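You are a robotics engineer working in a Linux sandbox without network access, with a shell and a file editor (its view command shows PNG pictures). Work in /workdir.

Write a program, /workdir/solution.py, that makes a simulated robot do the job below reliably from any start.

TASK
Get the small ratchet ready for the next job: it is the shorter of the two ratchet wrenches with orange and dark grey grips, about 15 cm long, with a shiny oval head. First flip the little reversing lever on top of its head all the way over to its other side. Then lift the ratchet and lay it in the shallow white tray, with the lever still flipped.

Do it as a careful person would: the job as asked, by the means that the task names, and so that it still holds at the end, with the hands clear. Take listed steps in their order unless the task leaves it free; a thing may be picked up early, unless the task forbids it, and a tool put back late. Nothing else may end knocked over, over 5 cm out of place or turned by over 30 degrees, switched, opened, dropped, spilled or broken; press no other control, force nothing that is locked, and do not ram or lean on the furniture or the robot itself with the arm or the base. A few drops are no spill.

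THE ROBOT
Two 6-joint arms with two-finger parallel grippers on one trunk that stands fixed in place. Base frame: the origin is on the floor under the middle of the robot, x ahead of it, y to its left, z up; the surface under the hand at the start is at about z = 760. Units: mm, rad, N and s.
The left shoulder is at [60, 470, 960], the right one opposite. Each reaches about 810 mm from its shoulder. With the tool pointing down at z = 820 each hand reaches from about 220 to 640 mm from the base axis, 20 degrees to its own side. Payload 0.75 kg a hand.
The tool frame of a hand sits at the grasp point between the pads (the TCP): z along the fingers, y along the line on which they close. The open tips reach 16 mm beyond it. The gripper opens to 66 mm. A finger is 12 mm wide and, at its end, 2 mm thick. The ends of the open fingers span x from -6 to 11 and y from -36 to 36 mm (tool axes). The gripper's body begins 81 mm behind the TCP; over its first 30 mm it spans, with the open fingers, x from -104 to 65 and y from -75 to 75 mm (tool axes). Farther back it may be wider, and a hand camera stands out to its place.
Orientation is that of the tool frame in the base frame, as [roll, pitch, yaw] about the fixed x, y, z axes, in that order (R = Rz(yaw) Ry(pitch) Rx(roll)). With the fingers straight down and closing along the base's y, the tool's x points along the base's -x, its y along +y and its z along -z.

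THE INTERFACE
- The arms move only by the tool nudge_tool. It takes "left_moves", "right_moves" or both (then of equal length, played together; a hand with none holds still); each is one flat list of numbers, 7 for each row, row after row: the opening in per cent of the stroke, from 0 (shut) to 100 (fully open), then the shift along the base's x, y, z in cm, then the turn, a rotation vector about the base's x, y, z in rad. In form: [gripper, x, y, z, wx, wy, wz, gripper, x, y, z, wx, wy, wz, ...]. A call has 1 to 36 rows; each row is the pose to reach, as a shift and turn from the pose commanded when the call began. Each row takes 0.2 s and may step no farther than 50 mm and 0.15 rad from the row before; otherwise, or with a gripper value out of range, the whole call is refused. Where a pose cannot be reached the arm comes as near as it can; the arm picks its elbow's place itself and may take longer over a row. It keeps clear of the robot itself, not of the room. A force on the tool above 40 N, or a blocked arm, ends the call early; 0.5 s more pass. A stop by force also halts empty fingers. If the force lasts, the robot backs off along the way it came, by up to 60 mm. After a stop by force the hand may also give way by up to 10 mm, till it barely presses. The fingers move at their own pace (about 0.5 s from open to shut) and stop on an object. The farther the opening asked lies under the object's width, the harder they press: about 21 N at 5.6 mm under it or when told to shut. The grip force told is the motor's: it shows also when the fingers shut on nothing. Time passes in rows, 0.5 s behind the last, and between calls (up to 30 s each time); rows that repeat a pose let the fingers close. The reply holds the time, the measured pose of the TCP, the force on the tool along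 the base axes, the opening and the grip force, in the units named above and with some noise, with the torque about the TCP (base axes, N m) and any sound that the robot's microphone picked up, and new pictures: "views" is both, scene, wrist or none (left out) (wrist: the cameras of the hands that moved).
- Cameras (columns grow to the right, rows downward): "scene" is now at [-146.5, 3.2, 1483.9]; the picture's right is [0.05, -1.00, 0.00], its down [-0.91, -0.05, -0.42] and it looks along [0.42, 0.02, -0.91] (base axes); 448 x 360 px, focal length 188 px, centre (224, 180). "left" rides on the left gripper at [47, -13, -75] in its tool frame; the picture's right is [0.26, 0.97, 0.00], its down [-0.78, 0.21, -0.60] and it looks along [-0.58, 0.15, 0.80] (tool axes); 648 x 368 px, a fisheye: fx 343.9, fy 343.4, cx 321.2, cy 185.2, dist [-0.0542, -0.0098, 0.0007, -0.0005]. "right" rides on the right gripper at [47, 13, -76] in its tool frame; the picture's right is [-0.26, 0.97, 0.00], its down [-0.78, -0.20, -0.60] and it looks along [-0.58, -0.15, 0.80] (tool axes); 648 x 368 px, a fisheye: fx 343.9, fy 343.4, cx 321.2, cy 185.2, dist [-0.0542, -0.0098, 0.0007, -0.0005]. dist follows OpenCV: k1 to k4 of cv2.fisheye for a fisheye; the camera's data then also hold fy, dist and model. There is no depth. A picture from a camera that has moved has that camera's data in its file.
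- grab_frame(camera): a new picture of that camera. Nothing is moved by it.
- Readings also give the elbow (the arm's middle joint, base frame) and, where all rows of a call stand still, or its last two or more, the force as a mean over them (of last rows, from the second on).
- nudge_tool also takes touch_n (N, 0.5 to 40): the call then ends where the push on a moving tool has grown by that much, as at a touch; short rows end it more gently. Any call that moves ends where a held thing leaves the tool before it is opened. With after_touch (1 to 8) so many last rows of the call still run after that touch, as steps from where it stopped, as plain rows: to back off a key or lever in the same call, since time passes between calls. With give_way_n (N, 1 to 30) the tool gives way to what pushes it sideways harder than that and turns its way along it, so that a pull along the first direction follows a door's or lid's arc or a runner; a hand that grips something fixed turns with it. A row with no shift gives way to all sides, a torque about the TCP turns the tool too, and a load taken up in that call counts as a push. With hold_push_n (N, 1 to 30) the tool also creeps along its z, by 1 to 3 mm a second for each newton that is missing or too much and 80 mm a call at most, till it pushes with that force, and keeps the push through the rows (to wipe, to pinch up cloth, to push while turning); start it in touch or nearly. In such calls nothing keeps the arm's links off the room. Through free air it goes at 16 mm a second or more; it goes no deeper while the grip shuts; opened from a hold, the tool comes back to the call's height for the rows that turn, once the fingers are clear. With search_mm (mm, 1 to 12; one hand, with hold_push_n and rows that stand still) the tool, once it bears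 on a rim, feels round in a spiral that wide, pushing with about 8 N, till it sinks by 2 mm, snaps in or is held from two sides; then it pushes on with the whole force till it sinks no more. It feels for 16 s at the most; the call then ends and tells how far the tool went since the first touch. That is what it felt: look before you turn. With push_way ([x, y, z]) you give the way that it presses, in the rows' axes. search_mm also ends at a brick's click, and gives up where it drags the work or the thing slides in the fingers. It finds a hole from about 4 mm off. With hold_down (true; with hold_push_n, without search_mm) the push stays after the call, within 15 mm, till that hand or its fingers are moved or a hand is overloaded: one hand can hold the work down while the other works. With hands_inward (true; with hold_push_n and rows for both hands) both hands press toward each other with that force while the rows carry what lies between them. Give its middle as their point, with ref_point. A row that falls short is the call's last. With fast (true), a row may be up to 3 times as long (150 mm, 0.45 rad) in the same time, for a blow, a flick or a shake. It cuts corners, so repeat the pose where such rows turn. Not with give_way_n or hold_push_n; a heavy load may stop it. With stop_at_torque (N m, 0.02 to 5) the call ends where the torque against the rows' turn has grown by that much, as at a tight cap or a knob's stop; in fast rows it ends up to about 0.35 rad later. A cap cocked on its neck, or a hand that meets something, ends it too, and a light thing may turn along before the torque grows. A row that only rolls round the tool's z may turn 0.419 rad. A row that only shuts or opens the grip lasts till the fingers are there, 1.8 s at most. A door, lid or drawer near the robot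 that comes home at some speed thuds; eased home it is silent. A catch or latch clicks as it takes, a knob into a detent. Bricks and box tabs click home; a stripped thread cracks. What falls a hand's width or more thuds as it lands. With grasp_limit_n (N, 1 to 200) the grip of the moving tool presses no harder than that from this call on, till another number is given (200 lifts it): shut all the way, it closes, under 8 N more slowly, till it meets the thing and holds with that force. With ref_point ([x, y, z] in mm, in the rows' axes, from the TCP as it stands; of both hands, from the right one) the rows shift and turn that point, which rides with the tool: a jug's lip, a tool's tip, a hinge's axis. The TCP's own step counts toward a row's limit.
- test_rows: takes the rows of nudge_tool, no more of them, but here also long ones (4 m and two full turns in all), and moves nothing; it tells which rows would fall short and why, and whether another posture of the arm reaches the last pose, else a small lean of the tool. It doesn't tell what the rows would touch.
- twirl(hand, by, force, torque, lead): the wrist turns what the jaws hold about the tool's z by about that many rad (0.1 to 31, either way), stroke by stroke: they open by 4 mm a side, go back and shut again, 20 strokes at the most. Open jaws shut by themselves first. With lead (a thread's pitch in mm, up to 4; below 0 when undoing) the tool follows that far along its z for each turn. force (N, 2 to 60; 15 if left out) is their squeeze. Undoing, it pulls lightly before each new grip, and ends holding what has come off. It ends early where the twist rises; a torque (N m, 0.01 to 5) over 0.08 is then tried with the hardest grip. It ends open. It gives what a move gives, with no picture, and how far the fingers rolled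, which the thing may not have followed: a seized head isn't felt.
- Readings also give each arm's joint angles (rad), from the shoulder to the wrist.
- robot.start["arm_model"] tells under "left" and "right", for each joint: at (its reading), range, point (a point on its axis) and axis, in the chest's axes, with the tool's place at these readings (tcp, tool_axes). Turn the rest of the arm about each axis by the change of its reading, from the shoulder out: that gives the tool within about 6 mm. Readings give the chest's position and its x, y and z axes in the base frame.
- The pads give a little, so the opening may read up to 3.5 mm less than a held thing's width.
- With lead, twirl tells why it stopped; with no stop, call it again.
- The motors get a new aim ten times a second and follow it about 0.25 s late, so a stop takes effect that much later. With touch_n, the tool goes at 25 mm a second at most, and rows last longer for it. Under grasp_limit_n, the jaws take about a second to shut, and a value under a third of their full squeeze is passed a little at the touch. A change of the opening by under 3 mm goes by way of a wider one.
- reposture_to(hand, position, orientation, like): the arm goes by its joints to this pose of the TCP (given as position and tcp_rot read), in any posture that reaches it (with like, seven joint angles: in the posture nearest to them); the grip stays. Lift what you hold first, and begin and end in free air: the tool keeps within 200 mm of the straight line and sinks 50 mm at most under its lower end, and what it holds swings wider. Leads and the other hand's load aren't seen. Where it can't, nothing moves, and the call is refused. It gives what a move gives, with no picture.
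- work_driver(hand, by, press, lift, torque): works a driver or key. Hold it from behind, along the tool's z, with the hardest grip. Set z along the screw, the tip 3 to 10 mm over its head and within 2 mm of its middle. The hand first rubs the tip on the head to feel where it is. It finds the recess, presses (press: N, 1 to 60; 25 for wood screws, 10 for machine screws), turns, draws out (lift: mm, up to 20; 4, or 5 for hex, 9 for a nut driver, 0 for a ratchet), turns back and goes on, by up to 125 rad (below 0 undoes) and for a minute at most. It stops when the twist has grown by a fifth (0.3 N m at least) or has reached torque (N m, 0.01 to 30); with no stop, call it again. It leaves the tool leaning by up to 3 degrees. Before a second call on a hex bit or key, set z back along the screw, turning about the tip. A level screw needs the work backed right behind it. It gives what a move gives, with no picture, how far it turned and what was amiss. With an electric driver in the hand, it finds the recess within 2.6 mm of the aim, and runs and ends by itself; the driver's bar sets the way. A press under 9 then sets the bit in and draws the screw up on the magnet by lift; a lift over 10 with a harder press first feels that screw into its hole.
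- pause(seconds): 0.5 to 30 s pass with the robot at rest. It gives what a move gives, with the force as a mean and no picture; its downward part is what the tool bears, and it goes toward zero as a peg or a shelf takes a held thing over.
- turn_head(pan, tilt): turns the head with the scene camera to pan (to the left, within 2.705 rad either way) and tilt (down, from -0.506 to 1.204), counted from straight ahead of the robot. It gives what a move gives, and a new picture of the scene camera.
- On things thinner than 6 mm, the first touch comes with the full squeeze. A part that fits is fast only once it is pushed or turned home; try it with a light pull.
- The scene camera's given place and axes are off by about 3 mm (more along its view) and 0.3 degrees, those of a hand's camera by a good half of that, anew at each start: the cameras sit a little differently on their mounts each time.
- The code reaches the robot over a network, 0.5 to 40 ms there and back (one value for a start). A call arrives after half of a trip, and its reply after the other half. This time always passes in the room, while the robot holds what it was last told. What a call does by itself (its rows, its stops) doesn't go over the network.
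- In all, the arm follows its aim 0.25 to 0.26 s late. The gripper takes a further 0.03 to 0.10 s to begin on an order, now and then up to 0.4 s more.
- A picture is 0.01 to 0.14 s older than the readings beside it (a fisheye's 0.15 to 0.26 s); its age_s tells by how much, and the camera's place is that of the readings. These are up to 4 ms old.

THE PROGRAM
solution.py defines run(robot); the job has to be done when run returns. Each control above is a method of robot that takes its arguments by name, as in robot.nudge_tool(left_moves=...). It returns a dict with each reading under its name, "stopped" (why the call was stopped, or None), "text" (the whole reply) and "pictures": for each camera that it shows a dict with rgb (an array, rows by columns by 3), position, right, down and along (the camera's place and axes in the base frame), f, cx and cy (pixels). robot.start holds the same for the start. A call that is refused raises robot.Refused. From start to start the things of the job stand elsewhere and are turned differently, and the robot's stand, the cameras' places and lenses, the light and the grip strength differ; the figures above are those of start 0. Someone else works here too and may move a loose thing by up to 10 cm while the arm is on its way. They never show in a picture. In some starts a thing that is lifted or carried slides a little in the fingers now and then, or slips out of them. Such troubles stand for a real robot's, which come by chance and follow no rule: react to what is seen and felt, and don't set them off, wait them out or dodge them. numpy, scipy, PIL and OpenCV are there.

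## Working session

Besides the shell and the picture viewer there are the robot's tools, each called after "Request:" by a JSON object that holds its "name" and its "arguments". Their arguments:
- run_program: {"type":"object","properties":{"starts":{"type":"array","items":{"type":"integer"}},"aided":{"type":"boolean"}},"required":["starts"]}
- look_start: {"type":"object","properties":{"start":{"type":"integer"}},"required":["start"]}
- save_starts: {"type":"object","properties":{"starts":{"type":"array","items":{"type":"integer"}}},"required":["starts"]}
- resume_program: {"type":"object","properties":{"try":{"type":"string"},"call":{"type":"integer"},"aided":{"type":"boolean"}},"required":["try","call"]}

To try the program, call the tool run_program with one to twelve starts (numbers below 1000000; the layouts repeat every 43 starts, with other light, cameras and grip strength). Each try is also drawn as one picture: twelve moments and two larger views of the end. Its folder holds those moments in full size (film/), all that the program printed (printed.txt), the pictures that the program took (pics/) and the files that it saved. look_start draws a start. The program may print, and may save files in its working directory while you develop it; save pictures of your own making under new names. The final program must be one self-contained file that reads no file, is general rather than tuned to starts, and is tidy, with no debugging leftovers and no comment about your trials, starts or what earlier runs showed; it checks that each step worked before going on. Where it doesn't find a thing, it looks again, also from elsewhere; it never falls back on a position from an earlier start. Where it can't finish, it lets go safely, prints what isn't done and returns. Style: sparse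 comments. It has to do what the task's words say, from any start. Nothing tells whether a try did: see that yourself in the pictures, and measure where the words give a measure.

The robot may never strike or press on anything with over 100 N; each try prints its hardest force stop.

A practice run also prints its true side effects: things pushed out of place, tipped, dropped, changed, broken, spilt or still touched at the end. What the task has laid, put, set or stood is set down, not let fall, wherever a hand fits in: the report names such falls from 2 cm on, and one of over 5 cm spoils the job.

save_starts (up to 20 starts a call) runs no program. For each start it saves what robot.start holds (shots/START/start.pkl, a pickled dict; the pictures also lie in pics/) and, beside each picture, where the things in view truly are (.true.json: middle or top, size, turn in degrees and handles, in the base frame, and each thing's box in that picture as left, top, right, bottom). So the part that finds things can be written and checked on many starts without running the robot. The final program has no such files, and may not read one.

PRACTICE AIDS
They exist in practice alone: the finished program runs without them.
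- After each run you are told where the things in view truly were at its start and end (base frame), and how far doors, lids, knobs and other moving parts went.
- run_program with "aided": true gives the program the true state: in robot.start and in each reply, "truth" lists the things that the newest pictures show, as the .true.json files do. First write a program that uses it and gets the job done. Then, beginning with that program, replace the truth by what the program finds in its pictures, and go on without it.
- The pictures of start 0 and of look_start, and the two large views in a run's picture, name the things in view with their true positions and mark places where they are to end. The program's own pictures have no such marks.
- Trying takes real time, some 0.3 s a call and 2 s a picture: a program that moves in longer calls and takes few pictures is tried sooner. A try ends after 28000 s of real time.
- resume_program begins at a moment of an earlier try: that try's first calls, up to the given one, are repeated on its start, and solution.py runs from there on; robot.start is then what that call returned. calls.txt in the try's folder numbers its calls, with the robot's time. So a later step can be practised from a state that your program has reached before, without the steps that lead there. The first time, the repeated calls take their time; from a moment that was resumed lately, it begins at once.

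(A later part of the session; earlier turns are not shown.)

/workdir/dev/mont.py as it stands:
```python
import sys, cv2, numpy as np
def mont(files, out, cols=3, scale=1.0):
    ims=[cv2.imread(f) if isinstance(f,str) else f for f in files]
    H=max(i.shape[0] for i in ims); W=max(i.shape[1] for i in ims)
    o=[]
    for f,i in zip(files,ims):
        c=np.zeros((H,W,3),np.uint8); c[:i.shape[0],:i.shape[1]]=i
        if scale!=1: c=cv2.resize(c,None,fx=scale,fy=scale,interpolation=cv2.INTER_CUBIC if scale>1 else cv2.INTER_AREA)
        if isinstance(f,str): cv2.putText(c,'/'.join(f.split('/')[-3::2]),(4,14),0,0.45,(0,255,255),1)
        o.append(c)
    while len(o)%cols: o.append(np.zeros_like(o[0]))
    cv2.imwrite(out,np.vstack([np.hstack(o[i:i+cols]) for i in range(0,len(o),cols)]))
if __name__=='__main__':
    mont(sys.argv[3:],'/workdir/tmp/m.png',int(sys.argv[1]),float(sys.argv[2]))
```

```bash
cd /workdir/dev; cat arm.py; echo ------; cat dev.py
```

```text
# ---------------------------------------------------------------- the arms

class Arm:
    def __init__(self, robot, side):
        self.robot, self.side = robot, side
        self.kin = Kin(robot.start, side)
        self.reading = robot.start
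        self.opening = STROKE
        self.held = None
        self.mount = Cam(robot.start['pictures'][side]).within(*self.pose)
        self.shift, self.finger_views = np.zeros(3), []

    @property
    def pose(self):
        r = self.reading
        return np.array(r[self.side + '_position']), Rot.from_euler('xyz', r[self.side + '_tcp_rot']).as_matrix()

    @property
    def q(self):
        return np.array(self.reading[self.side + '_joint angles'])[Kin.USED]

    @property
    def width(self):
        return self.reading[self.side + '_gripper_width']

    def distance(self, place):
        return np.linalg.norm(place[:2] - self.kin.shoulder[:2])

    def rows(self, steps, **options):
        """Plays (shift, turn) rows and tells whether they were stopped."""
        rows = [float(v) for d, w in steps for v in (self.opening / STROKE * 100, *(np.asarray(d) / 10), *w)]
        self.reading = self.robot.nudge_tool(**{self.side + '_moves': rows}, **options)
        self.check_hold()
        return bool(self.reading['stopped'])

    def check_hold(self):
        if self.held and self.width < 5:
            self.held = None
            raise Trouble('the ratchet has slipped out of the fingers')

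    def by(self, shift, turn=(0, 0, 0), step=25., **options):
        shift, turn = np.asarray(shift, float), np.asarray(turn, float)
        n = int(np.clip(np.ceil(max(np.linalg.norm(shift) / step, np.linalg.norm(turn) / 0.12)), 1, 35))
        return self.rows([(shift * min(i, n) / n, turn * min(i, n) / n) for i in range(1, n + 2)], **options)

    def go(self, pose, tries=2, within=2.5, step=15.):
        """A short straight move; a second try takes up what the soft joints left."""
        for _ in range(tries):
            p, R = self.pose
            shift, turn = pose[0] - p, logr(pose[1] @ R.T)
            if np.linalg.norm(shift) < within and np.linalg.norm(turn) < 0.03:
                return
            if self.by(shift, turn, step):
                raise Trouble('the %s hand met something' % self.side)

    def travel(self, pose):
        """A long straight move; the hand turns as its joints would, so that none runs into a stop."""
        q0, q1, p0 = self.q, self.kin.ik(pose), self.pose[0]

        def path(n):
            return [(p0 + t * (pose[0] - p0), self.kin.fk(q0 + t * (q1 - q0))[1]) for t in np.linspace(0, 1, n + 1)]

        rough = path(12)
        turning = max(np.linalg.norm(logr(a[1] @ b[1].T)) for a, b in zip(rough, rough[1:]))
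        way = path(int(max(np.linalg.norm(pose[0] - p0) / 30, 12 * turning / 0.125)) + 1)
        for i in range(0, len(way) - 1, 22):
            (p, R), *part = way[i:i + 23]
            if self.rows([(at - p, logr(axes @ R.T)) for at, axes in part + part[-1:]]):
                raise Trouble('the %s hand met something' % self.side)

    def creep(self, point, target):
        """Brings a point of the tool to a near target by waist and wrist alone; the other joints stick too much."""
        free = [0, 3, 4, 5]
        for _ in range(4):
            error, q = target - points(self.pose, point), self.q
            if np.linalg.norm(error) < 0.5:
                return
            J = self.kin.jacobian(q)[:, free]
            J[:3] += np.cross(J[3:].T, self.pose[1] @ point).T
            step = np.zeros(6)
            step[free] = np.linalg.lstsq(J * np.repeat([1, 15], 3)[:, None], np.r_[error, 0, 0, 0], rcond=None)[0]
            (p0, R0), (p1, R1) = self.kin.fk(q), self.kin.fk(q + step)
            if self.by(p1 - p0, logr(R1 @ R0.T), 5):
                raise Trouble('the %s hand met something' % self.side)

    def touch_down(self, gap):
        """Lowers the hand till it touches what should lie this far below."""
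        floor = self.pose[0][2] - gap
        for _ in range(3):
            before = self.pose[0][2]
            touched = self.by(-UP * (max(before - floor, 0) + 25), step=5, touch_n=8)
            dbg('touch', touched, 'left %.1f' % (self.pose[0][2] - floor), self.reading[self.side + '_ft_force'])
            if touched and (self.pose[0][2] < floor + 5 or self.pose[0][2] > before - 2):
                return
        raise Trouble('the %s hand found no support' % self.side)

    def rise(self, height):
        p, R = self.pose
        if p[2] < height - 5:
            self.go((np.r_[p[:2], height], R), within=10)

    def grip(self, opening):
        self.opening = float(opening)
        self.rows([(np.zeros(3), np.zeros(3))] * 2)

    def aim(self, place, R, offset, roll=None):
        """The pose with axes near R that has the place at this offset in the tool frame.

        It leans outward as far as the reach asks, and stays on the same side of the wrist's stop as the given roll.
        """
        outward = np.cross(level(place - self.kin.shoulder), UP)
        for lean in np.arange(0, 0.6, 0.02):
            axes = rv(outward * lean) @ R
            pose = place - axes @ offset, axes
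            if self.kin.spare(pose) > 24:
                break
        q = self.kin.ik(pose)[5]
        near = q if roll is None else roll + (q - roll + np.pi) % (2 * np.pi) - np.pi
        return pose[0], axes @ rv([0, 0, self.kin.way * (np.clip(near, self.kin.lo[5] + 0.1, self.kin.hi[5] - 0.1) - q)])

    def park(self):
        self.rise(TABLE + 110)
        self.travel((np.array([330, 0.72 * self.kin.shoulder[1], 1020]), frame(-UP, np.array([-1., 0, 0]))))

    def look(self):
        """A new picture, with the camera placed in the base frame as this arm reads it."""
        cam = Cam(self.robot.grab_frame(camera=self.side)['pictures'][self.side])
        cam.p, cam.R = self.mount.p + self.shift, self.mount.R
        cam.hidden = finger_mask(cam, self.width)
        cam.p, cam.R = join(self.pose, (cam.p, cam.R))
        keep('look', self, cam)
        return cam

    def calibrate(self, opening):
        """Refines the camera's place on the hand from one more picture of the fingers."""
        self.grip(opening)
        cam = self.look()
        cam.p, cam.R = self.mount.p, self.mount.R
        self.finger_views.append((cam, opening))
        self.shift = mount_shift(self.finger_views)
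        dbg('calibrate', self.side, opening, self.mount.p + self.shift)
------


import pickle, time, traceback
np.set_printoptions(precision=1, suppress=True, linewidth=170)
LOG = []
SPY = None
def dbg(*a):
    if SPY.n >= len(SPY.old) - 1: print('[%d]' % SPY.n, *a)
def pack(r): return dict(r, pictures={k: dict(p, rgb=cv2.imencode('.png', np.asarray(p['rgb']))[1]) for k, p in (r.get('pictures') or {}).items()})
def unpack(r): return dict(r, pictures={k: dict(p, rgb=cv2.imdecode(p['rgb'], 1)) for k, p in r['pictures'].items()})
class Spy:
    def __init__(s, robot):
        s.r = robot; s.start = robot.start; s.Refused = robot.Refused; s.truth = robot.start.get('truth', []); s.n = 0; s.last = robot.start; s.replies = [pack(robot.start)]; s.old = []
        if RESUME:
            import glob
            s.old = pickle.load(open(glob.glob('/workdir/runs/%s*/replies.pkl' % RESUME[0])[0], 'rb'))[:RESUME[1] + 1]
            s.replies = s.old[:1]; s.start = unpack(s.old[0])
    def __getattr__(s, name):
        def call(**kw):
            s.n += 1
            if s.n < len(s.old):
                assert s.old[s.n]['name'] == name, (s.n, name)
                r = unpack(s.old[s.n])
            else: r = getattr(s.r, name)(**kw)
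            s.replies.append(dict(pack(r), name=name))
            if 'truth' in r and r.get('pictures'): s.truth = r['truth']
            if 'left_position' in r: s.last = r
            if r['stopped'] and 'touch_n' not in kw: dbg('   STOP', r['stopped'])
            for l in r['text'].split('\n'):
                if any(w in l.lower() for w in ('out of reach', 'heard', 'short')): dbg('   >', l[:200])
            return r
        return call
    def thing(s, name):
        for x in s.truth:
            if x['name'] == name: return x
        return {}
def keep(kind, arm, cam):
    LOG.append(dict(kind=kind, n=SPY.n, cam=dict(cam.__dict__), truth=SPY.truth, side=arm and arm.side, tool=arm and arm.pose, width=arm and arm.width, held=arm and arm.held, opening=arm and arm.opening))
def truth(tag, arm, ratchet, blind=False):
    local = join(inverse(arm.pose), ratchet)
    if not blind: LOG[-1].update(tag=tag, pose=ratchet)
    dbg(tag, arm.side, 'shank in tool', points(local, SHANK), 'X', local[1][:, 0] * 57.3, 'roll %.0f' % np.degrees(roll_of(ratchet)), 'at', points(ratchet, SHANK), 'true', SPY.thing('small ratchet').get('centre'), 'lever', SPY.thing('small ratchet reverse lever').get('now'))
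def plate(tag, arm, ratchet):
    LOG[-1].update(tag=tag, pose=ratchet, now=SPY.thing('small ratchet reverse lever').get('now'))
    t = join(inverse(ratchet), arm.pose)
    dbg(tag, 'corner', (points(t, TIP + [0, arm.opening / 2, 0]) - PIVOT) * [1, 1, -1], 'tilt', t[1][:2, 2] * 57.3, 'w', arm.width, 'lever', LOG[-1]['now'], 'at', points(ratchet, PIVOT))
def tray_truth(arm, tray):
    LOG[-1].update(tag='tray', pose=tray)
    dbg('tray', tray[0], 'yaw %.1f' % np.degrees(np.arctan2(tray[1][1, 0], tray[1][0, 0])), 'tilt', tray[1][:2, 2] * 57.3, 'true', SPY.thing('spares tray').get('centre'))
real_run = run
def run(robot):
    global SPY
    SPY = Spy(robot)
    try: real_run(SPY)
    except Exception: print(traceback.format_exc()[-1500:])
    finally:
        for e in LOG:
            e['cam']['rgb'] = cv2.imencode('.png', e['cam']['rgb'])[1]; e['cam']['hidden'] = np.packbits(e['cam']['hidden'])
        pickle.dump(SPY.replies, open('replies.pkl', 'wb')); pickle.dump(LOG, open('log.pkl', 'wb')); print('end t', SPY.last['t'], 'calls', SPY.n, 'pictures', len(LOG))
```

```bash
cd /workdir/dev; cat job.py
```

```text
# ---------------------------------------------------------------- the job

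BITE = np.array([0, 0, 5.])
TIP_HEIGHT = 2.
TIP_ARM = 6.
LEAN = 0.33


def grasp_pose(arm, ratchet, offset=BITE, roll=None):
    return arm.aim(points(ratchet, SHANK), frame(-UP, ratchet[1][:, 0]), offset, roll)


def finger_point(side, opening):
    """The corner of the fingertip that pushes a lever standing on this side, in the tool frame."""
    return TIP - [0, side * opening / 2, 0]


def finger_pose(ratchet, side, opening, x, y, height):
    """The tool pose that has that corner at x, y from the lever's pivot and this high over the plate."""
    R = frame([np.tan(LEAN), 0, 1], np.array([-1., 0, 0]))
    return join(ratchet, (PIVOT + [x, side * y, -height] - R @ finger_point(side, opening), R))


def lowest(pose):
    return points(pose, [*grid([-104, 75], [-80, 80], [-70, -140]), [0, 0, -260]])[:, 2].min()


class Job:
    def __init__(self, robot):
        self.robot = robot
        self.arms = [Arm(robot, side) for side in ('left', 'right')]
        self.tray = self.edge = self.first_side = None
        self.flipped = self.laid = False

    def other(self, arm):
        return self.arms[arm is self.arms[0]]

    def nearest(self, place):
        return min(self.arms, key=lambda arm: arm.distance(place))

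    def survey(self, attempt):
        """Finds the tray with the head's camera, and the orange spots that may be the ratchet."""
        for pan in np.roll([0, 0.3, -0.3], -attempt):
            cam = Cam(self.robot.turn_head(pan=float(pan), tilt=1.1)['pictures']['scene'])
            keep('scene', None, cam)
            self.tray, self.edge = find_tray(cam, np.array([430, 0]), 420), table_edge(cam)
            spots = [np.r_[s[0], TABLE + AXIS_HEIGHT] for least in (0.28, 0.2) for s in sorted(
                orange_spots(cam, least, (90, 2000)), key=lambda s: np.hypot(*s[0]))]
            spots = [s for s in spots if s[0] > self.edge - 10 and self.nearest(s).distance(s) < 720 and abs(s[1]) < 450]
            dbg('survey', self.tray and self.tray[0], self.edge, *spots)
            if self.tray and spots:
                return spots
        raise Trouble('the tray or the ratchet is not in sight')

    def placer(self):
        return self.nearest(self.tray[0])

    def overlook(self, arm, place):
        """Looks down at a place from high above and gives the ratchet's pose there, or None."""
        arm.opening = STROKE
        arm.rise(TABLE + 110)
        arm.travel(arm.aim(place, frame(-UP, level(arm.kin.shoulder - place)), np.array([-60, 0, 200])))
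        return find_ratchet(arm.look(), place, 130)

    def find(self, attempt):
        """Gives an arm that has the ratchet in view, and the ratchet's pose."""
        tried = []
        for spot in self.survey(attempt):
            if len(tried) < 4 and all(np.linalg.norm(spot - t) > 45 for t in tried):
                tried.append(spot)
                arm = self.placer() if self.placer().distance(spot) < 590 else self.nearest(spot)
                ratchet = self.overlook(arm, spot)
                if ratchet:
                    return arm, ratchet
                arm.park()
        raise Trouble('the ratchet is not in sight')

    def pick(self, arm, ratchet):
        """Takes the ratchet by its shank, with the grip on the camera's side, and lifts it."""
        for _ in range(4):
            roll = arm.kin.ik(grasp_pose(arm, ratchet))[5]
            arm.travel(grasp_pose(arm, ratchet, BITE + [-65, 0, 60], roll))
            expected, ratchet = ratchet, find_ratchet(arm.look(), points(ratchet, ORANGE), 130)
            if not ratchet:
                raise Trouble('the ratchet is not where it was seen')
            truth('mid', arm, ratchet)
            if np.abs(points(ratchet, SPINE) - points(expected, SPINE)).max() < 30:
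                break
        arm.opening, roll = 40., arm.q[5]
        arm.go(grasp_pose(arm, ratchet, BITE + [-20, 0, 30], roll))
        ratchet, overlap = fit_grip(arm.look(), ratchet, [5, 5, 4, 0.05, 0.02, 0.03])
        truth('near %.2f' % overlap, arm, ratchet)
        if overlap < 0.75:
            raise Trouble('the ratchet is not where it was seen')
        p, R = grasp_pose(arm, ratchet, roll=roll)
        arm.go((p + 14 * UP, R))
        for _ in range(3):
            arm.touch_down(arm.pose[0][2] - p[2])
            miss = (p - arm.pose[0]) * [1, 1, 0]
            dbg('miss', miss @ R)
            if (np.abs(miss @ R[:, :2]) < [4.5, 7]).all():
                break
            arm.go((arm.pose[0] + miss + 10 * UP, R), within=3)
        arm.grip(0)
        dbg('width', arm.width)
        if not 7 < arm.width < 14:
            raise Trouble('the fingers missed the shank')
        held = join(inverse(arm.pose), ratchet)
        R = frame(held[1][:, 2], held[1][:, 0] * [1, 0, 1])
        arm.held = points(held, SHANK) * [1, 0, 1] - R @ SHANK, R
        arm.rise(TABLE + 75)
        self.check_grasp(arm)

    def check_grasp(self, arm):
        """Measures how the ratchet sits in the fingers."""
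        ratchet, overlap = fit_grip(arm.look(), join(arm.pose, arm.held), [6, 1, 4, 0.15, 0.1, 0.02])
        truth('held %.2f' % overlap, arm, ratchet)
        if overlap > 0.7:
            arm.held = join(inverse(arm.pose), ratchet)

    def carrying(self, arm, place, heading, point=MIDDLE):
        """The tool pose that has the ratchet level, with a point of it at the place and its tail along the heading."""
        R = frame(-UP, heading) @ frame(UP, arm.held[1][:, 0]).T
        R = rv(np.cross(R @ arm.held[1][:, 0], heading)) @ R
        return place - R @ points(arm.held, point), R

    def tray_pose(self, arm, tray, heading=None):
        """The tool pose for laying the ratchet down in the tray, in the way round that is easier for the arm."""
        place = tray[0] - UP * (RIM - TABLE - 3 - AXIS_HEIGHT)
        ways = [way * level(tray[1][:, 0]) for way in (1, -1)]
        if heading is not None:
            ways = [max(ways, key=heading.dot)]
        poses = [self.carrying(arm, place, way) for way in ways]
        return max(poses, key=lambda pose: min(arm.kin.spare(pose), 30) - 30 * max(abs(arm.kin.ik(pose)[5]) - 1.8, 0))

    def relay_pose(self, giver, taker):
        """Where to put the ratchet down, clear of tray and edge, so that the other arm reaches it."""
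        options = []
        for x, y, yaw in grid(np.arange(self.edge + 40, 500, 18), np.arange(-126, 127, 18), np.arange(12) * np.pi / 6):
            place, heading = np.array([x, y, TABLE + AXIS_HEIGHT]), np.array([np.cos(yaw), np.sin(yaw), 0])
            if giver.distance(place) > 650 or taker.distance(place) > 630:
                continue
            spine = place + (SPINE - SHANK)[:, :1] * heading
            room = min(corner(*(np.abs(points(inverse(self.tray), spine)[:, :2]) - [95, 55]).T, 10).min() - 10,
                       spine[:, 0].min() - self.edge)
            pose = self.carrying(giver, place, heading, SHANK)
            if room > 20 and giver.kin.ease(pose) > 0.16:
                roll = abs(taker.kin.ik((place, frame(-UP, heading)))[5])
                cost = (max(60 - room, 0) + 0.7 * max(taker.distance(place) - 560, 0) + max(40 - giver.kin.spare(pose), 0)
                        + 40 * max(roll - 2.3, 0) + 2 * abs(giver.kin.ik(pose)[5] - giver.q[5]))
                options.append((cost, room, pose))
        if not options:
            raise Trouble('there is no free place that both arms reach')
        dbg('relay cost %.0f room %.0f' % min(options, key=lambda o: o[0])[:2])
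        return min(options, key=lambda o: o[0])[2]

    def put_down(self, arm, pose):
        """Lowers the ratchet from above the pose till it rests, and lets go."""
        arm.touch_down(arm.pose[0][2] - pose[0][2])
        ratchet, arm.held = join(arm.pose, arm.held), None
        truth('down', arm, ratchet, True)
        arm.grip(32)
        arm.rise(TABLE + 75)
        return ratchet

    def fetch(self, arm, ratchet):
        """Gets the ratchet into the hand that reaches the tray, if need be by way of the table."""
        for _ in range(3):
            self.pick(arm, ratchet)
            if arm.kin.spare(self.tray_pose(arm, self.tray)) > 12:
                return arm
            taker = self.placer()
            pose = self.relay_pose(arm, taker)
            arm.travel((pose[0] + 65 * UP, pose[1]))
            arm.go((pose[0] + 40 * UP, pose[1]), within=5)
            place = points(self.put_down(arm, pose), ORANGE)
            arm.park()
            arm, ratchet = taker, self.overlook(taker, np.r_[place[:2], TABLE + AXIS_HEIGHT])
            if not ratchet:
                raise Trouble('the ratchet is not where it was put')
        raise Trouble('the tray is out of reach')

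    def stages(self, holder):
        """Poses of the ratchet in the air in which the free hand gets at the lever, the easiest first."""
        flipper, options = self.other(holder), []
        way = np.sign(flipper.kin.shoulder[1])
        place = np.array([np.clip(self.edge + 120, 340, 400), 0, TABLE + 150])
        for azimuth, slope, spin in grid([-0.35, 0, 0.35], np.arange(0, 1.1, 0.22), np.arange(24) * np.pi / 12):
            normal = np.array([np.sin(azimuth) * np.cos(slope), way * np.cos(azimuth) * np.cos(slope), np.sin(slope)])
            R = frame(-normal, UP) @ rv([0, 0, spin])
            ratchet = place - R @ SHANK, R
            poses = [(holder, join(ratchet, inverse(holder.held)))]
            poses += [(flipper, finger_pose(ratchet, 0, 0, -30, 0, height)) for height in (0, 130)]
            ease = min(min(arm.kin.ease(pose), (lowest(pose) - RIM - 20) / 50) for arm, pose in poses)
            waist = abs(np.cross(UP, flipper.kin.wrist(poses[1][1])) @ normal) / 500
            options.append((min(ease, waist), ratchet))
        options.sort(key=lambda o: -o[0])
        dbg('stage ease %.2f' % options[0][0], options[0][1][1][:, 0], options[0][1][1][:, 2])
        return [ratchet for ease, ratchet in options if ease > 0.1]

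    def flip(self, holder):
        flipper, opening = self.other(holder), 40.
        stages = self.stages(holder)
        if not stages:
            raise Trouble('the lever cannot be turned toward the free hand')
        ratchet = stages[0]
        holder.rise(TABLE + 130)
        holder.travel(join(ratchet, inverse(holder.held)))
        holder.go(join(ratchet, inverse(holder.held)), within=6)
        ratchet = join(holder.pose, holder.held)
        flipper.opening = STROKE
        flipper.travel(finger_pose(ratchet, 0, 0, -30, 0, 140))
        flipper.go(finger_pose(ratchet, 0, 0, -30, 0, 70), within=6)
        if not flipper.finger_views:
            for width in (STROKE, 25, 50):
                flipper.calibrate(width)
        flipper.grip(opening)
        sides = []

        def see(reach, free=True):
            nonlocal ratchet
            cam = flipper.look()
            found, match = find_plate(cam, ratchet, reach)
            sides.append(lever_side(cam, found))
            plate('plate %.2f side %.2f' % (match, sides[-1]), flipper, found)
            if match < 0.55:
                raise Trouble('the lever is not in sight')
            if not free:
                found = points(found, PIVOT) - ratchet[1] @ PIVOT, ratchet[1]
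            ratchet = found

        see(40)
        side = -1
        tip = finger_point(side, opening)
        for x, height in ((-5, 45), (TIP_ARM, 25), (TIP_ARM, 14)):
            flipper.go(finger_pose(ratchet, side, opening, x, 10, height), step=10)
            see(15, height > 30)
        for height in (7, 1.5, 1.5):
            goal = PIVOT + [TIP_ARM, side * 10, -height]
            flipper.creep(tip, points(ratchet, goal))
            see(6, False)
            miss = points(inverse(ratchet), points(flipper.pose, tip)) - goal
        for y in (0, 1.6, 3.2, 4.8):
            flipper.grip(opening - 2 * (10 + side * miss[1] + y))
            see(6, False)
            dbg(flipper.reading['left_ft_force'], flipper.reading['right_ft_force'], flipper.reading['left_grip_force'])
        flipper.grip(opening)
        see(6, False)
        flipper.go(finger_pose(ratchet, 0, 0, 0, 0, 25), 1, step=10)
        see(10)  # dev
        flipper.go(finger_pose(ratchet, 0, 0, -30, 0, 140), 1, step=25)
        flipper.park()

    def lay(self, arm):
        tray, heading = self.tray, None
        for back, height in ((95, 110), (85, 48)):
            p, R = self.tray_pose(arm, tray, heading)
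            heading = R[:, 0]
            arm.travel(arm.aim(p, R, np.array([-back, 0, height])))
            cam = arm.look()
            cam.hidden |= ratchet_mask(cam, join(arm.pose, arm.held))
            tray = find_tray(cam, tray[0], 130 if height > 60 else 40)
            if not tray:
                raise Trouble('the tray is not where it was seen')
            tray_truth(arm, tray)
        p, R = self.tray_pose(arm, tray, heading)
        arm.go((p + 42 * UP, R))
        self.put_down(arm, (p, R))
        arm.opening = STROKE
        arm.travel(arm.aim(p, R, np.array([-80, 0, 130])))
        cam = arm.look()
        tray, ratchet = find_tray(cam, tray[0], 60), find_ratchet(cam, p, 130)
        if tray and ratchet:
            dbg('in tray', points(inverse(tray), points(ratchet, SPINE[::6])), np.degrees(roll_of(ratchet)))
        arm.park()

    def do(self):
        for arm in self.arms:
            arm.park()
        holder = self.fetch(*self.find(0))
        self.flip(holder)
        self.lay(holder)


def run(robot):
    Job(robot).do()
```

```bash
cd /workdir; ls runs | tail -20; ls runs/016*; cat runs/016*/printed.txt; cat dev/lib.py; cat dev/v1.py; cat dev/v2.py; cat dev/t7.py
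```

```text
002_start1
005_start1
006_start1
007_start1
008_start1
009_start1
010_start8
011_start8
012_start3
012_start8
013_start8
014_start8
015_start1
016_start1
017_start1
018_start1
calls.txt
film
film.png
log.pkl
pics
printed.txt
replies.pkl
solution.py
[3] tray match 1.78
[3] survey [ 445.7 -110.4  782. ] 235.0 [375.4  69.1 771. ] [566.8 345.  771. ] [640.  356.5 771. ] [698.9 258.9 771. ] [376.3  72.3 771. ] [571.1 346.  771. ] [638.7 357.5 771. ] [698.8 260.3 771. ]
[5]   spot [354.9  65.4] overlap 0.88 height 4 pitch -0.04
[5]   spot [354.9  65.4] overlap 0.88 height 3 pitch -0.04
[7]   spot [364.6  69.9] overlap 0.93 height -4 pitch 0.01
[7]   spot [364.6  69.9] overlap 0.92 height -3 pitch 0.02
[7] mid left shank in tool [-79.8   0.2  75.3] X [57.3  1.5 -1.1] roll -25 at [404.7  73.5 766.8] true [395.0, 74.0, 771.0] lever None
[10] near 0.94 left shank in tool [-20.9   4.4  30.9] X [57.3  0.  -1. ] roll -26 at [406.8  75.9 770.3] true [395.0, 74.0, 771.0] lever None
[12] touch True left 3.6 [2.0, -2.4, 0.1]
[12] miss [-0.5 -0.5  0. ]
[13] width 10.7
[16] held 0.96 left shank in tool [-1.9 -0.8  7.2] X [57.3  0.8  0.6] roll -30 at [409.4  74.9 829.8] true [397.0, 72.0, 829.0] lever None
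[16] relay cost 4 room 76
[20] touch True left 1.2 [-1.0, 2.1, -1.5]
[20] down left shank in tool [-1.9 -0.8  7.2] X [57.3  0.8  0.6] roll -29 at [312.8  16.3 772.1] true [397.0, 72.0, 829.0] lever None
[27]   spot [317.5 -34.4] overlap 0.90 height -3 pitch -0.09
[27]   spot [317.5 -34.4] overlap 0.90 height -2 pitch -0.09
[29]   spot [319.9 -31.9] overlap 0.94 height -4 pitch -0.03
[29]   spot [319.9 -31.9] overlap 0.93 height -3 pitch -0.02
[29] mid right shank in tool [-69.4  -3.3  70.3] X [57.2  1.8  1.6] roll -27 at [315.4   8.1 768.4] true [315.0, -2.0, 771.0] lever None
[32] near 0.96 right shank in tool [-19.5   0.5  31.7] X [57.3  0.1  2. ] roll -28 at [315.9   7.8 771.1] true [315.0, -2.0, 771.0] lever None
[34] touch True left -1.2 [-2.7, -6.2, -0.1]
[34] miss [-0.8 -0.2  0. ]
[35] width 10.5
[38] held 0.96 right shank in tool [-1.6  0.6  4.6] X [57.3 -0.4  1.4] roll -32 at [314.6   9.5 831.5] true [314.0, 0.0, 832.0] lever None
[38] stage ease 0.51 [-1.   0.1 -0.3] [ 0.  -1.  -0.2]
[47] calibrate left 66.0 [ 46.4 -10.9 -74.5]
[49] calibrate left 25 [ 46.1 -10.9 -74.2]
[51] calibrate left 50 [ 46.2 -11.  -74.4]
[53] plate 0.63 side -2.19 corner [-11.3 -16.7  60.7] tilt [23.   4.7] w 39.4 lever -25.0 at [403.1   6.9 930.5]
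[56] plate 0.99 side -1.63 corner [ -4.8 -14.3  43.3] tilt [18.6  2.1] w 39.4 lever -25.0 at [404.6   8.1 927.3]
[59] plate 0.98 side -1.45 corner [  5.9 -10.9  24.5] tilt [18.8  0.6] w 39.4 lever -25.0 at [404.7   8.8 925.5]
[61] plate 0.97 side -1.70 corner [  6.5 -11.9  14.5] tilt [18.9  0.2] w 39.4 lever -25.0 at [404.2   8.6 925.2]
[66] plate 0.97 side -0.37 corner [  5.4 -12.    6.8] tilt [18.6  0.8] w 39.4 lever -25.0 at [404.    8.5 923.7]
[70] plate 0.96 side -1.58 corner [  5.1 -10.5   1.5] tilt [17.5  1.3] w 39.4 lever -25.0 at [403.4   8.3 923.1]
[75] plate 0.96 side -1.92 corner [ 6.8 -9.1  0.9] tilt [18.4  2.3] w 39.4 lever -25.0 at [403.3   8.4 922.8]
[77] plate 0.96 side -0.03 corner [ 7.1 -1.   1.4] tilt [20.1  3.9] w 21.4 lever 10.8 at [403.7   8.5 921.5]
[77] [-4.2, 3.4, 2.5] [-1.6, -1.7, 0.1] 0.2
[78]    > heard: click
[79] plate 0.96 side 0.37 corner [8.  0.4 1.3] tilt [20.6  4.1] w 18.7 lever 24.9 at [404.1   8.8 921. ]
[79] [-6.8, 4.3, 2.7] [-1.2, -2.0, 0.7] 0.4
[81] plate 0.96 side 0.48 corner [7.4 0.6 1.6] tilt [19.1  4.4] w 15.7 lever 25.0 at [404.2   7.6 920.7]
[81] [-1.4, 0.3, 4.2] [-1.0, -1.8, 0.1] 0.5
[83] plate 0.96 side 0.96 corner [9.  1.4 2.1] tilt [20.  5.] w 11.9 lever 25.0 at [404.9   7.4 920.1]
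[83] [-8.5, 4.5, 3.0] [-0.4, -1.4, 0.3] 1.0
[85] plate 0.96 side 1.17 corner [  9.1 -11.9   1.3] tilt [19.8  4.9] w 40.1 lever 25.0 at [404.4   7.3 920.2]
[87] plate 0.98 side 1.56 corner [ 2.6 -6.6 21.2] tilt [20.3  3.7] w 40.1 lever 25.0 at [405.2   8.3 921.3]
[92] tray match 1.34
[92] tray [ 438.8 -115.   782.4] yaw 75.8 tilt [-0. -0.] true None
[94] tray match 1.39
[94] tray [ 439.3 -113.   780.7] yaw 75.9 tilt [-0.  -0.1] true None
[97] touch True left 1.7 [-3.5, -1.9, -0.7]
[97] down right shank in tool [-1.6  0.6  4.6] X [57.3 -0.4  1.4] roll -31 at [444.5 -95.6 774.4] true [418.0, -193.0, 842.0] lever 25.0
[102] tray match 1.45
[102]   spot [ 436.2 -134.5] overlap 0.64 height -16 pitch -0.10
[102]   spot [ 436.2 -134.5] overlap 0.63 height -17 pitch -0.11
end t 128.3 calls 103 pictures 28
import pickle, json, glob, time, sys
sys.path.insert(0,'/workdir/dev')
from mont import mont
for f in ('head','kinc','cam','vis'): exec(open(f'/workdir/dev/{f}.py').read())
np.set_printoptions(precision=2, suppress=True, linewidth=170)
def tool(s,h): return np.array(s[h+'_position']),Rot.from_euler('xyz',s[h+'_tcp_rot']).as_matrix()
def start(i): return pickle.load(open(f'/workdir/shots/{i}/start.pkl','rb'))
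def true(i):
    T=json.load(open(f'/workdir/shots/{i}/pics/000_scene.true.json'))['things']
    return [x for x in T if x['name']=='small ratchet'][0],[x for x in T if x['name']=='spares tray' and 'centre' in x][0]
def mk(d):
    c=Cam.__new__(Cam); c.__dict__=d; return c
def wrap(a,m=360): return (a+m/2)%m-m/2
def dbg(*a,**k): pass
def load(run):
    L=pickle.load(open(glob.glob(f'/workdir/runs/{run}*/log.pkl')[0],'rb'))
    for e in L:
        d=e['cam']; d['rgb']=cv2.imdecode(d['rgb'],1); d['hidden']=np.unpackbits(d['hidden'])[:d['rgb'].shape[0]*d['rgb'].shape[1]].reshape(d['rgb'].shape[:2])>0; e['cam']=mk(d)
    return L
def bgr(e,txt=True):
    im=e['cam'].rgb[:,:,::-1].copy()
    if txt: cv2.putText(im,'%d %s'%(e['n'],e.get('tag','')),(4,360),0,.6,(0,255,255),2)
    return im
def rect(cam,pose,z=-5.65,mm=.1,marks=True,gain=True):
    x,y=np.meshgrid(np.arange(-14,28,mm),np.arange(-13,13,mm),indexing='ij')
    uv=cam.project(points(pose,np.stack([x,y,x*0+z],-1))).astype('f4')
    im=cv2.remap(cam.rgb[:,:,::-1],uv,None,cv2.INTER_CUBIC)
    if gain: im=np.clip((im/np.percentile(im,97))**.6*255,0,255).astype('u1')
    if marks:
        for (cx,cy,r) in ((0,0,6.4),(9.24,6.79,1.29),(9.24,-6.79,1.29),(14.2,0,2.98)):
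            for a in np.arange(0,6.28,.4): im[int((cx+r*np.cos(a)+14)/mm):,int((cy+r*np.sin(a)+13)/mm):][:2,:2]=(0,0,255)
    return np.ascontiguousarray(im)
exec(open('lib.py').read())
L=load(sys.argv[1]); ns=[int(a) for a in sys.argv[4:]]
print([e['n'] for e in L])
mont([cv2.resize(bgr(e),None,fx=float(sys.argv[3]),fy=float(sys.argv[3]),interpolation=cv2.INTER_AREA) for e in L if not ns or e['n'] in ns],'../tmp/m.png',int(sys.argv[2]))
exec(open('lib.py').read())
ims=[]
for r in sys.argv[2:]:
  for e in load(r):
    if e.get('tag','').startswith('plate'):
        im=rect(e['cam'],e['pose']); cv2.putText(im,'%s/%d %s %s'%(r,e['n'],e['tag'][6:10],e['now']),(2,14),0,.55,(0,255,255),2); ims.append(im)
mont(ims,'../tmp/m.png',int(sys.argv[1]))
exec(open('lib.py').read())
for f in ('arm','job'): exec(open(f+'.py').read())
def dbg(*a): print('   ',*a,end='')
class Rb: pass
for i in list(range(43)):
    s=start(i); r,t=true(i); rb=Rb(); rb.start=s; job=Job(rb); cam=Cam(s['pictures']['scene']); job.edge=table_edge(cam)
    job.tray=(np.r_[t['centre'][:2],RIM],rv([0,0,np.radians(t['yaw'])])); a=np.radians(r['yaw'])
    rat=lying(MIDDLE,np.array(r['centre']),np.array([np.cos(a),np.sin(a)]),-.44); spot=points(rat,ORANGE)
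    arm=job.placer() if job.placer().distance(spot)<590 else job.nearest(spot)
    print(i,end=' '); t0=time.time()
    for k in range(3):
        g=grasp_pose(arm,rat); arm.held=join(inverse(g),rat)
        v=grasp_pose(arm,rat,BITE+[-65,0,60],arm.kin.ik(g)[5])
        print(arm.side,'lean %d/%d'%(np.degrees(np.arccos(-g[1][2,2])),np.degrees(np.arccos(-v[1][2,2]))),'ease %.2f'%arm.kin.ease(g),end=' ')
        tp=job.tray_pose(arm,job.tray)
        if arm.kin.spare(tp)>12: print('tray ease %.2f'%arm.kin.ease(tp),end=''); break
        pose=job.relay_pose(arm,job.placer()); rat=join(pose,arm.held); print('',points(rat,SHANK)[:2].round(),end=' '); arm=job.placer()
    job.stages(arm); print(' %.1fs'%(time.time()-t0))
```

View /workdir/start0/pics/000_scene.png

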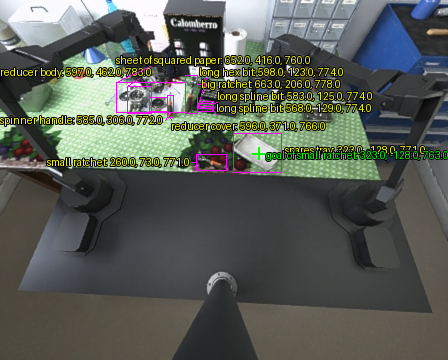

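View /workdir/runs/016_start1/film.png

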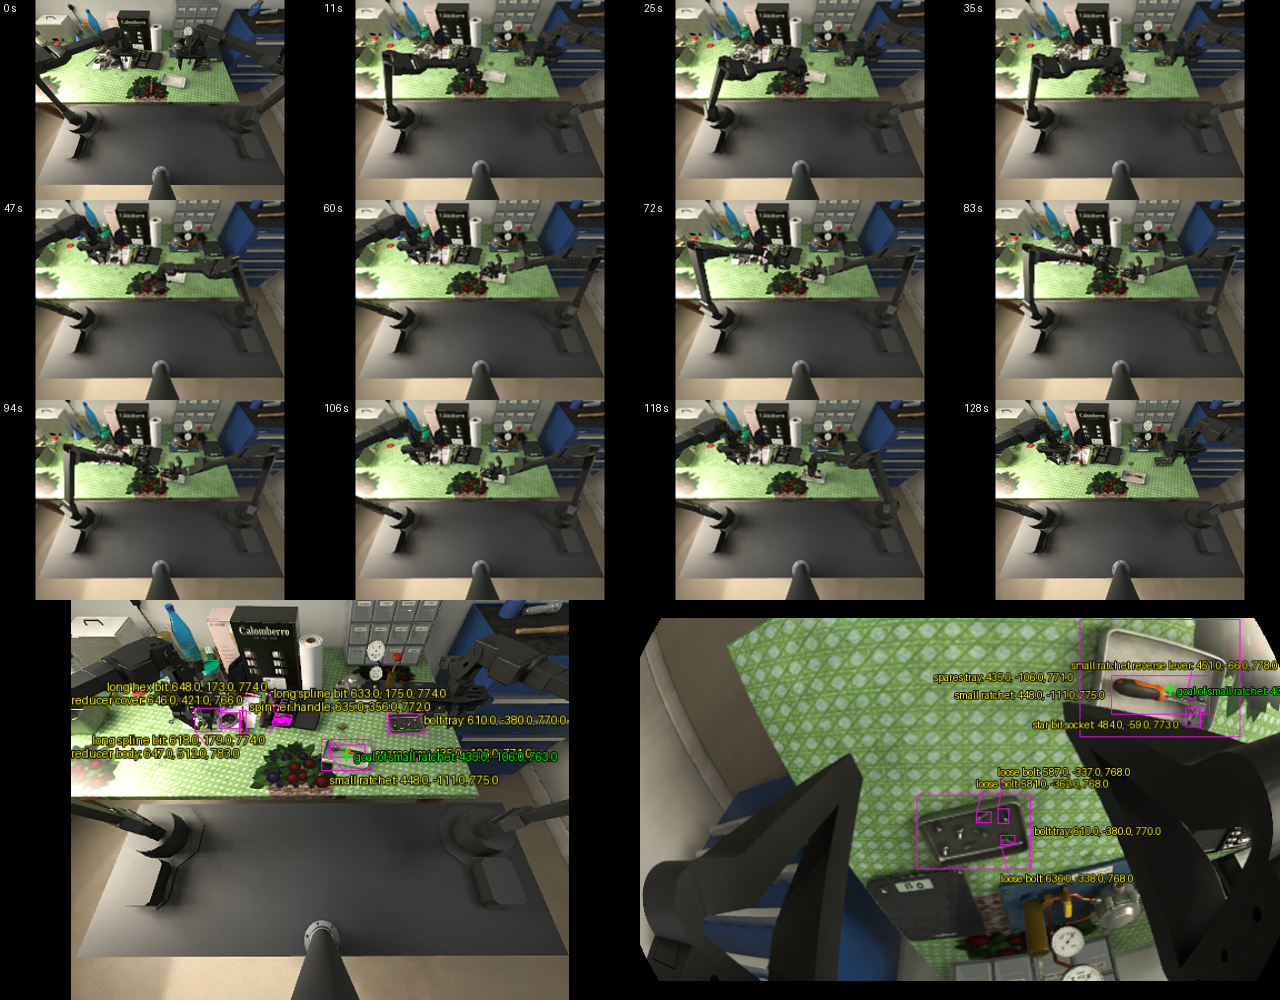

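```bash
cd /workdir/dev; python3 v1.py 016 3 0.7 53 56 59 70 79 87 92 94 102; cat ../runs/016*/calls.txt | sed -n 36,104p | cut -c1-120
```

```text
[3, 5, 7, 10, 16, 27, 29, 32, 38, 47, 49, 51, 53, 56, 59, 61, 66, 70, 75, 77, 79, 81, 83, 85, 87, 92, 94, 102]
36 52.3 s nudge_tool
37 53.4 s nudge_tool
38 53.4 s grab_frame
39 55.2 s nudge_tool
40 59.5 s nudge_tool
41 60.4 s nudge_tool
42 61.6 s nudge_tool
43 66.7 s nudge_tool
44 67.8 s nudge_tool
45 69.5 s nudge_tool
46 70.5 s nudge_tool
47 70.5 s grab_frame
48 71.7 s nudge_tool
49 71.7 s grab_frame
50 73.0 s nudge_tool
51 73.0 s grab_frame
52 74.4 s nudge_tool
53 74.4 s grab_frame
54 76.0 s nudge_tool
55 77.0 s nudge_tool
56 77.0 s grab_frame
57 78.4 s nudge_tool
58 79.3 s nudge_tool
59 79.4 s grab_frame
60 80.6 s nudge_tool
61 80.6 s grab_frame
62 81.9 s nudge_tool
63 82.8 s nudge_tool
64 83.7 s nudge_tool
65 84.7 s nudge_tool
66 84.7 s grab_frame
67 85.9 s nudge_tool
68 86.8 s nudge_tool
69 87.7 s nudge_tool
70 87.7 s grab_frame
71 88.7 s nudge_tool
72 89.7 s nudge_tool
73 90.6 s nudge_tool
74 91.5 s nudge_tool
75 91.5 s grab_frame
76 92.7 s nudge_tool
77 92.8 s grab_frame
78 93.8 s nudge_tool
79 93.8 s grab_frame
80 94.8 s nudge_tool
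81 94.8 s grab_frame
82 95.8 s nudge_tool
83 95.8 s grab_frame
84 97.5 s nudge_tool
85 97.5 s grab_frame
86 98.9 s nudge_tool
87 98.9 s grab_frame
88 100.7 s nudge_tool
89 105.8 s nudge_tool
90 107.0 s nudge_tool
91 110.9 s nudge_tool
92 110.9 s grab_frame
93 112.3 s nudge_tool
94 112.3 s grab_frame
95 114.5 s nudge_tool
96 115.5 s nudge_tool
97 118.3 s nudge_tool
98 119.9 s nudge_tool
99 121.4 s nudge_tool
100 122.5 s nudge_tool
101 124.1 s nudge_tool
102 124.1 s grab_frame
103 128.3 s nudge_tool
```

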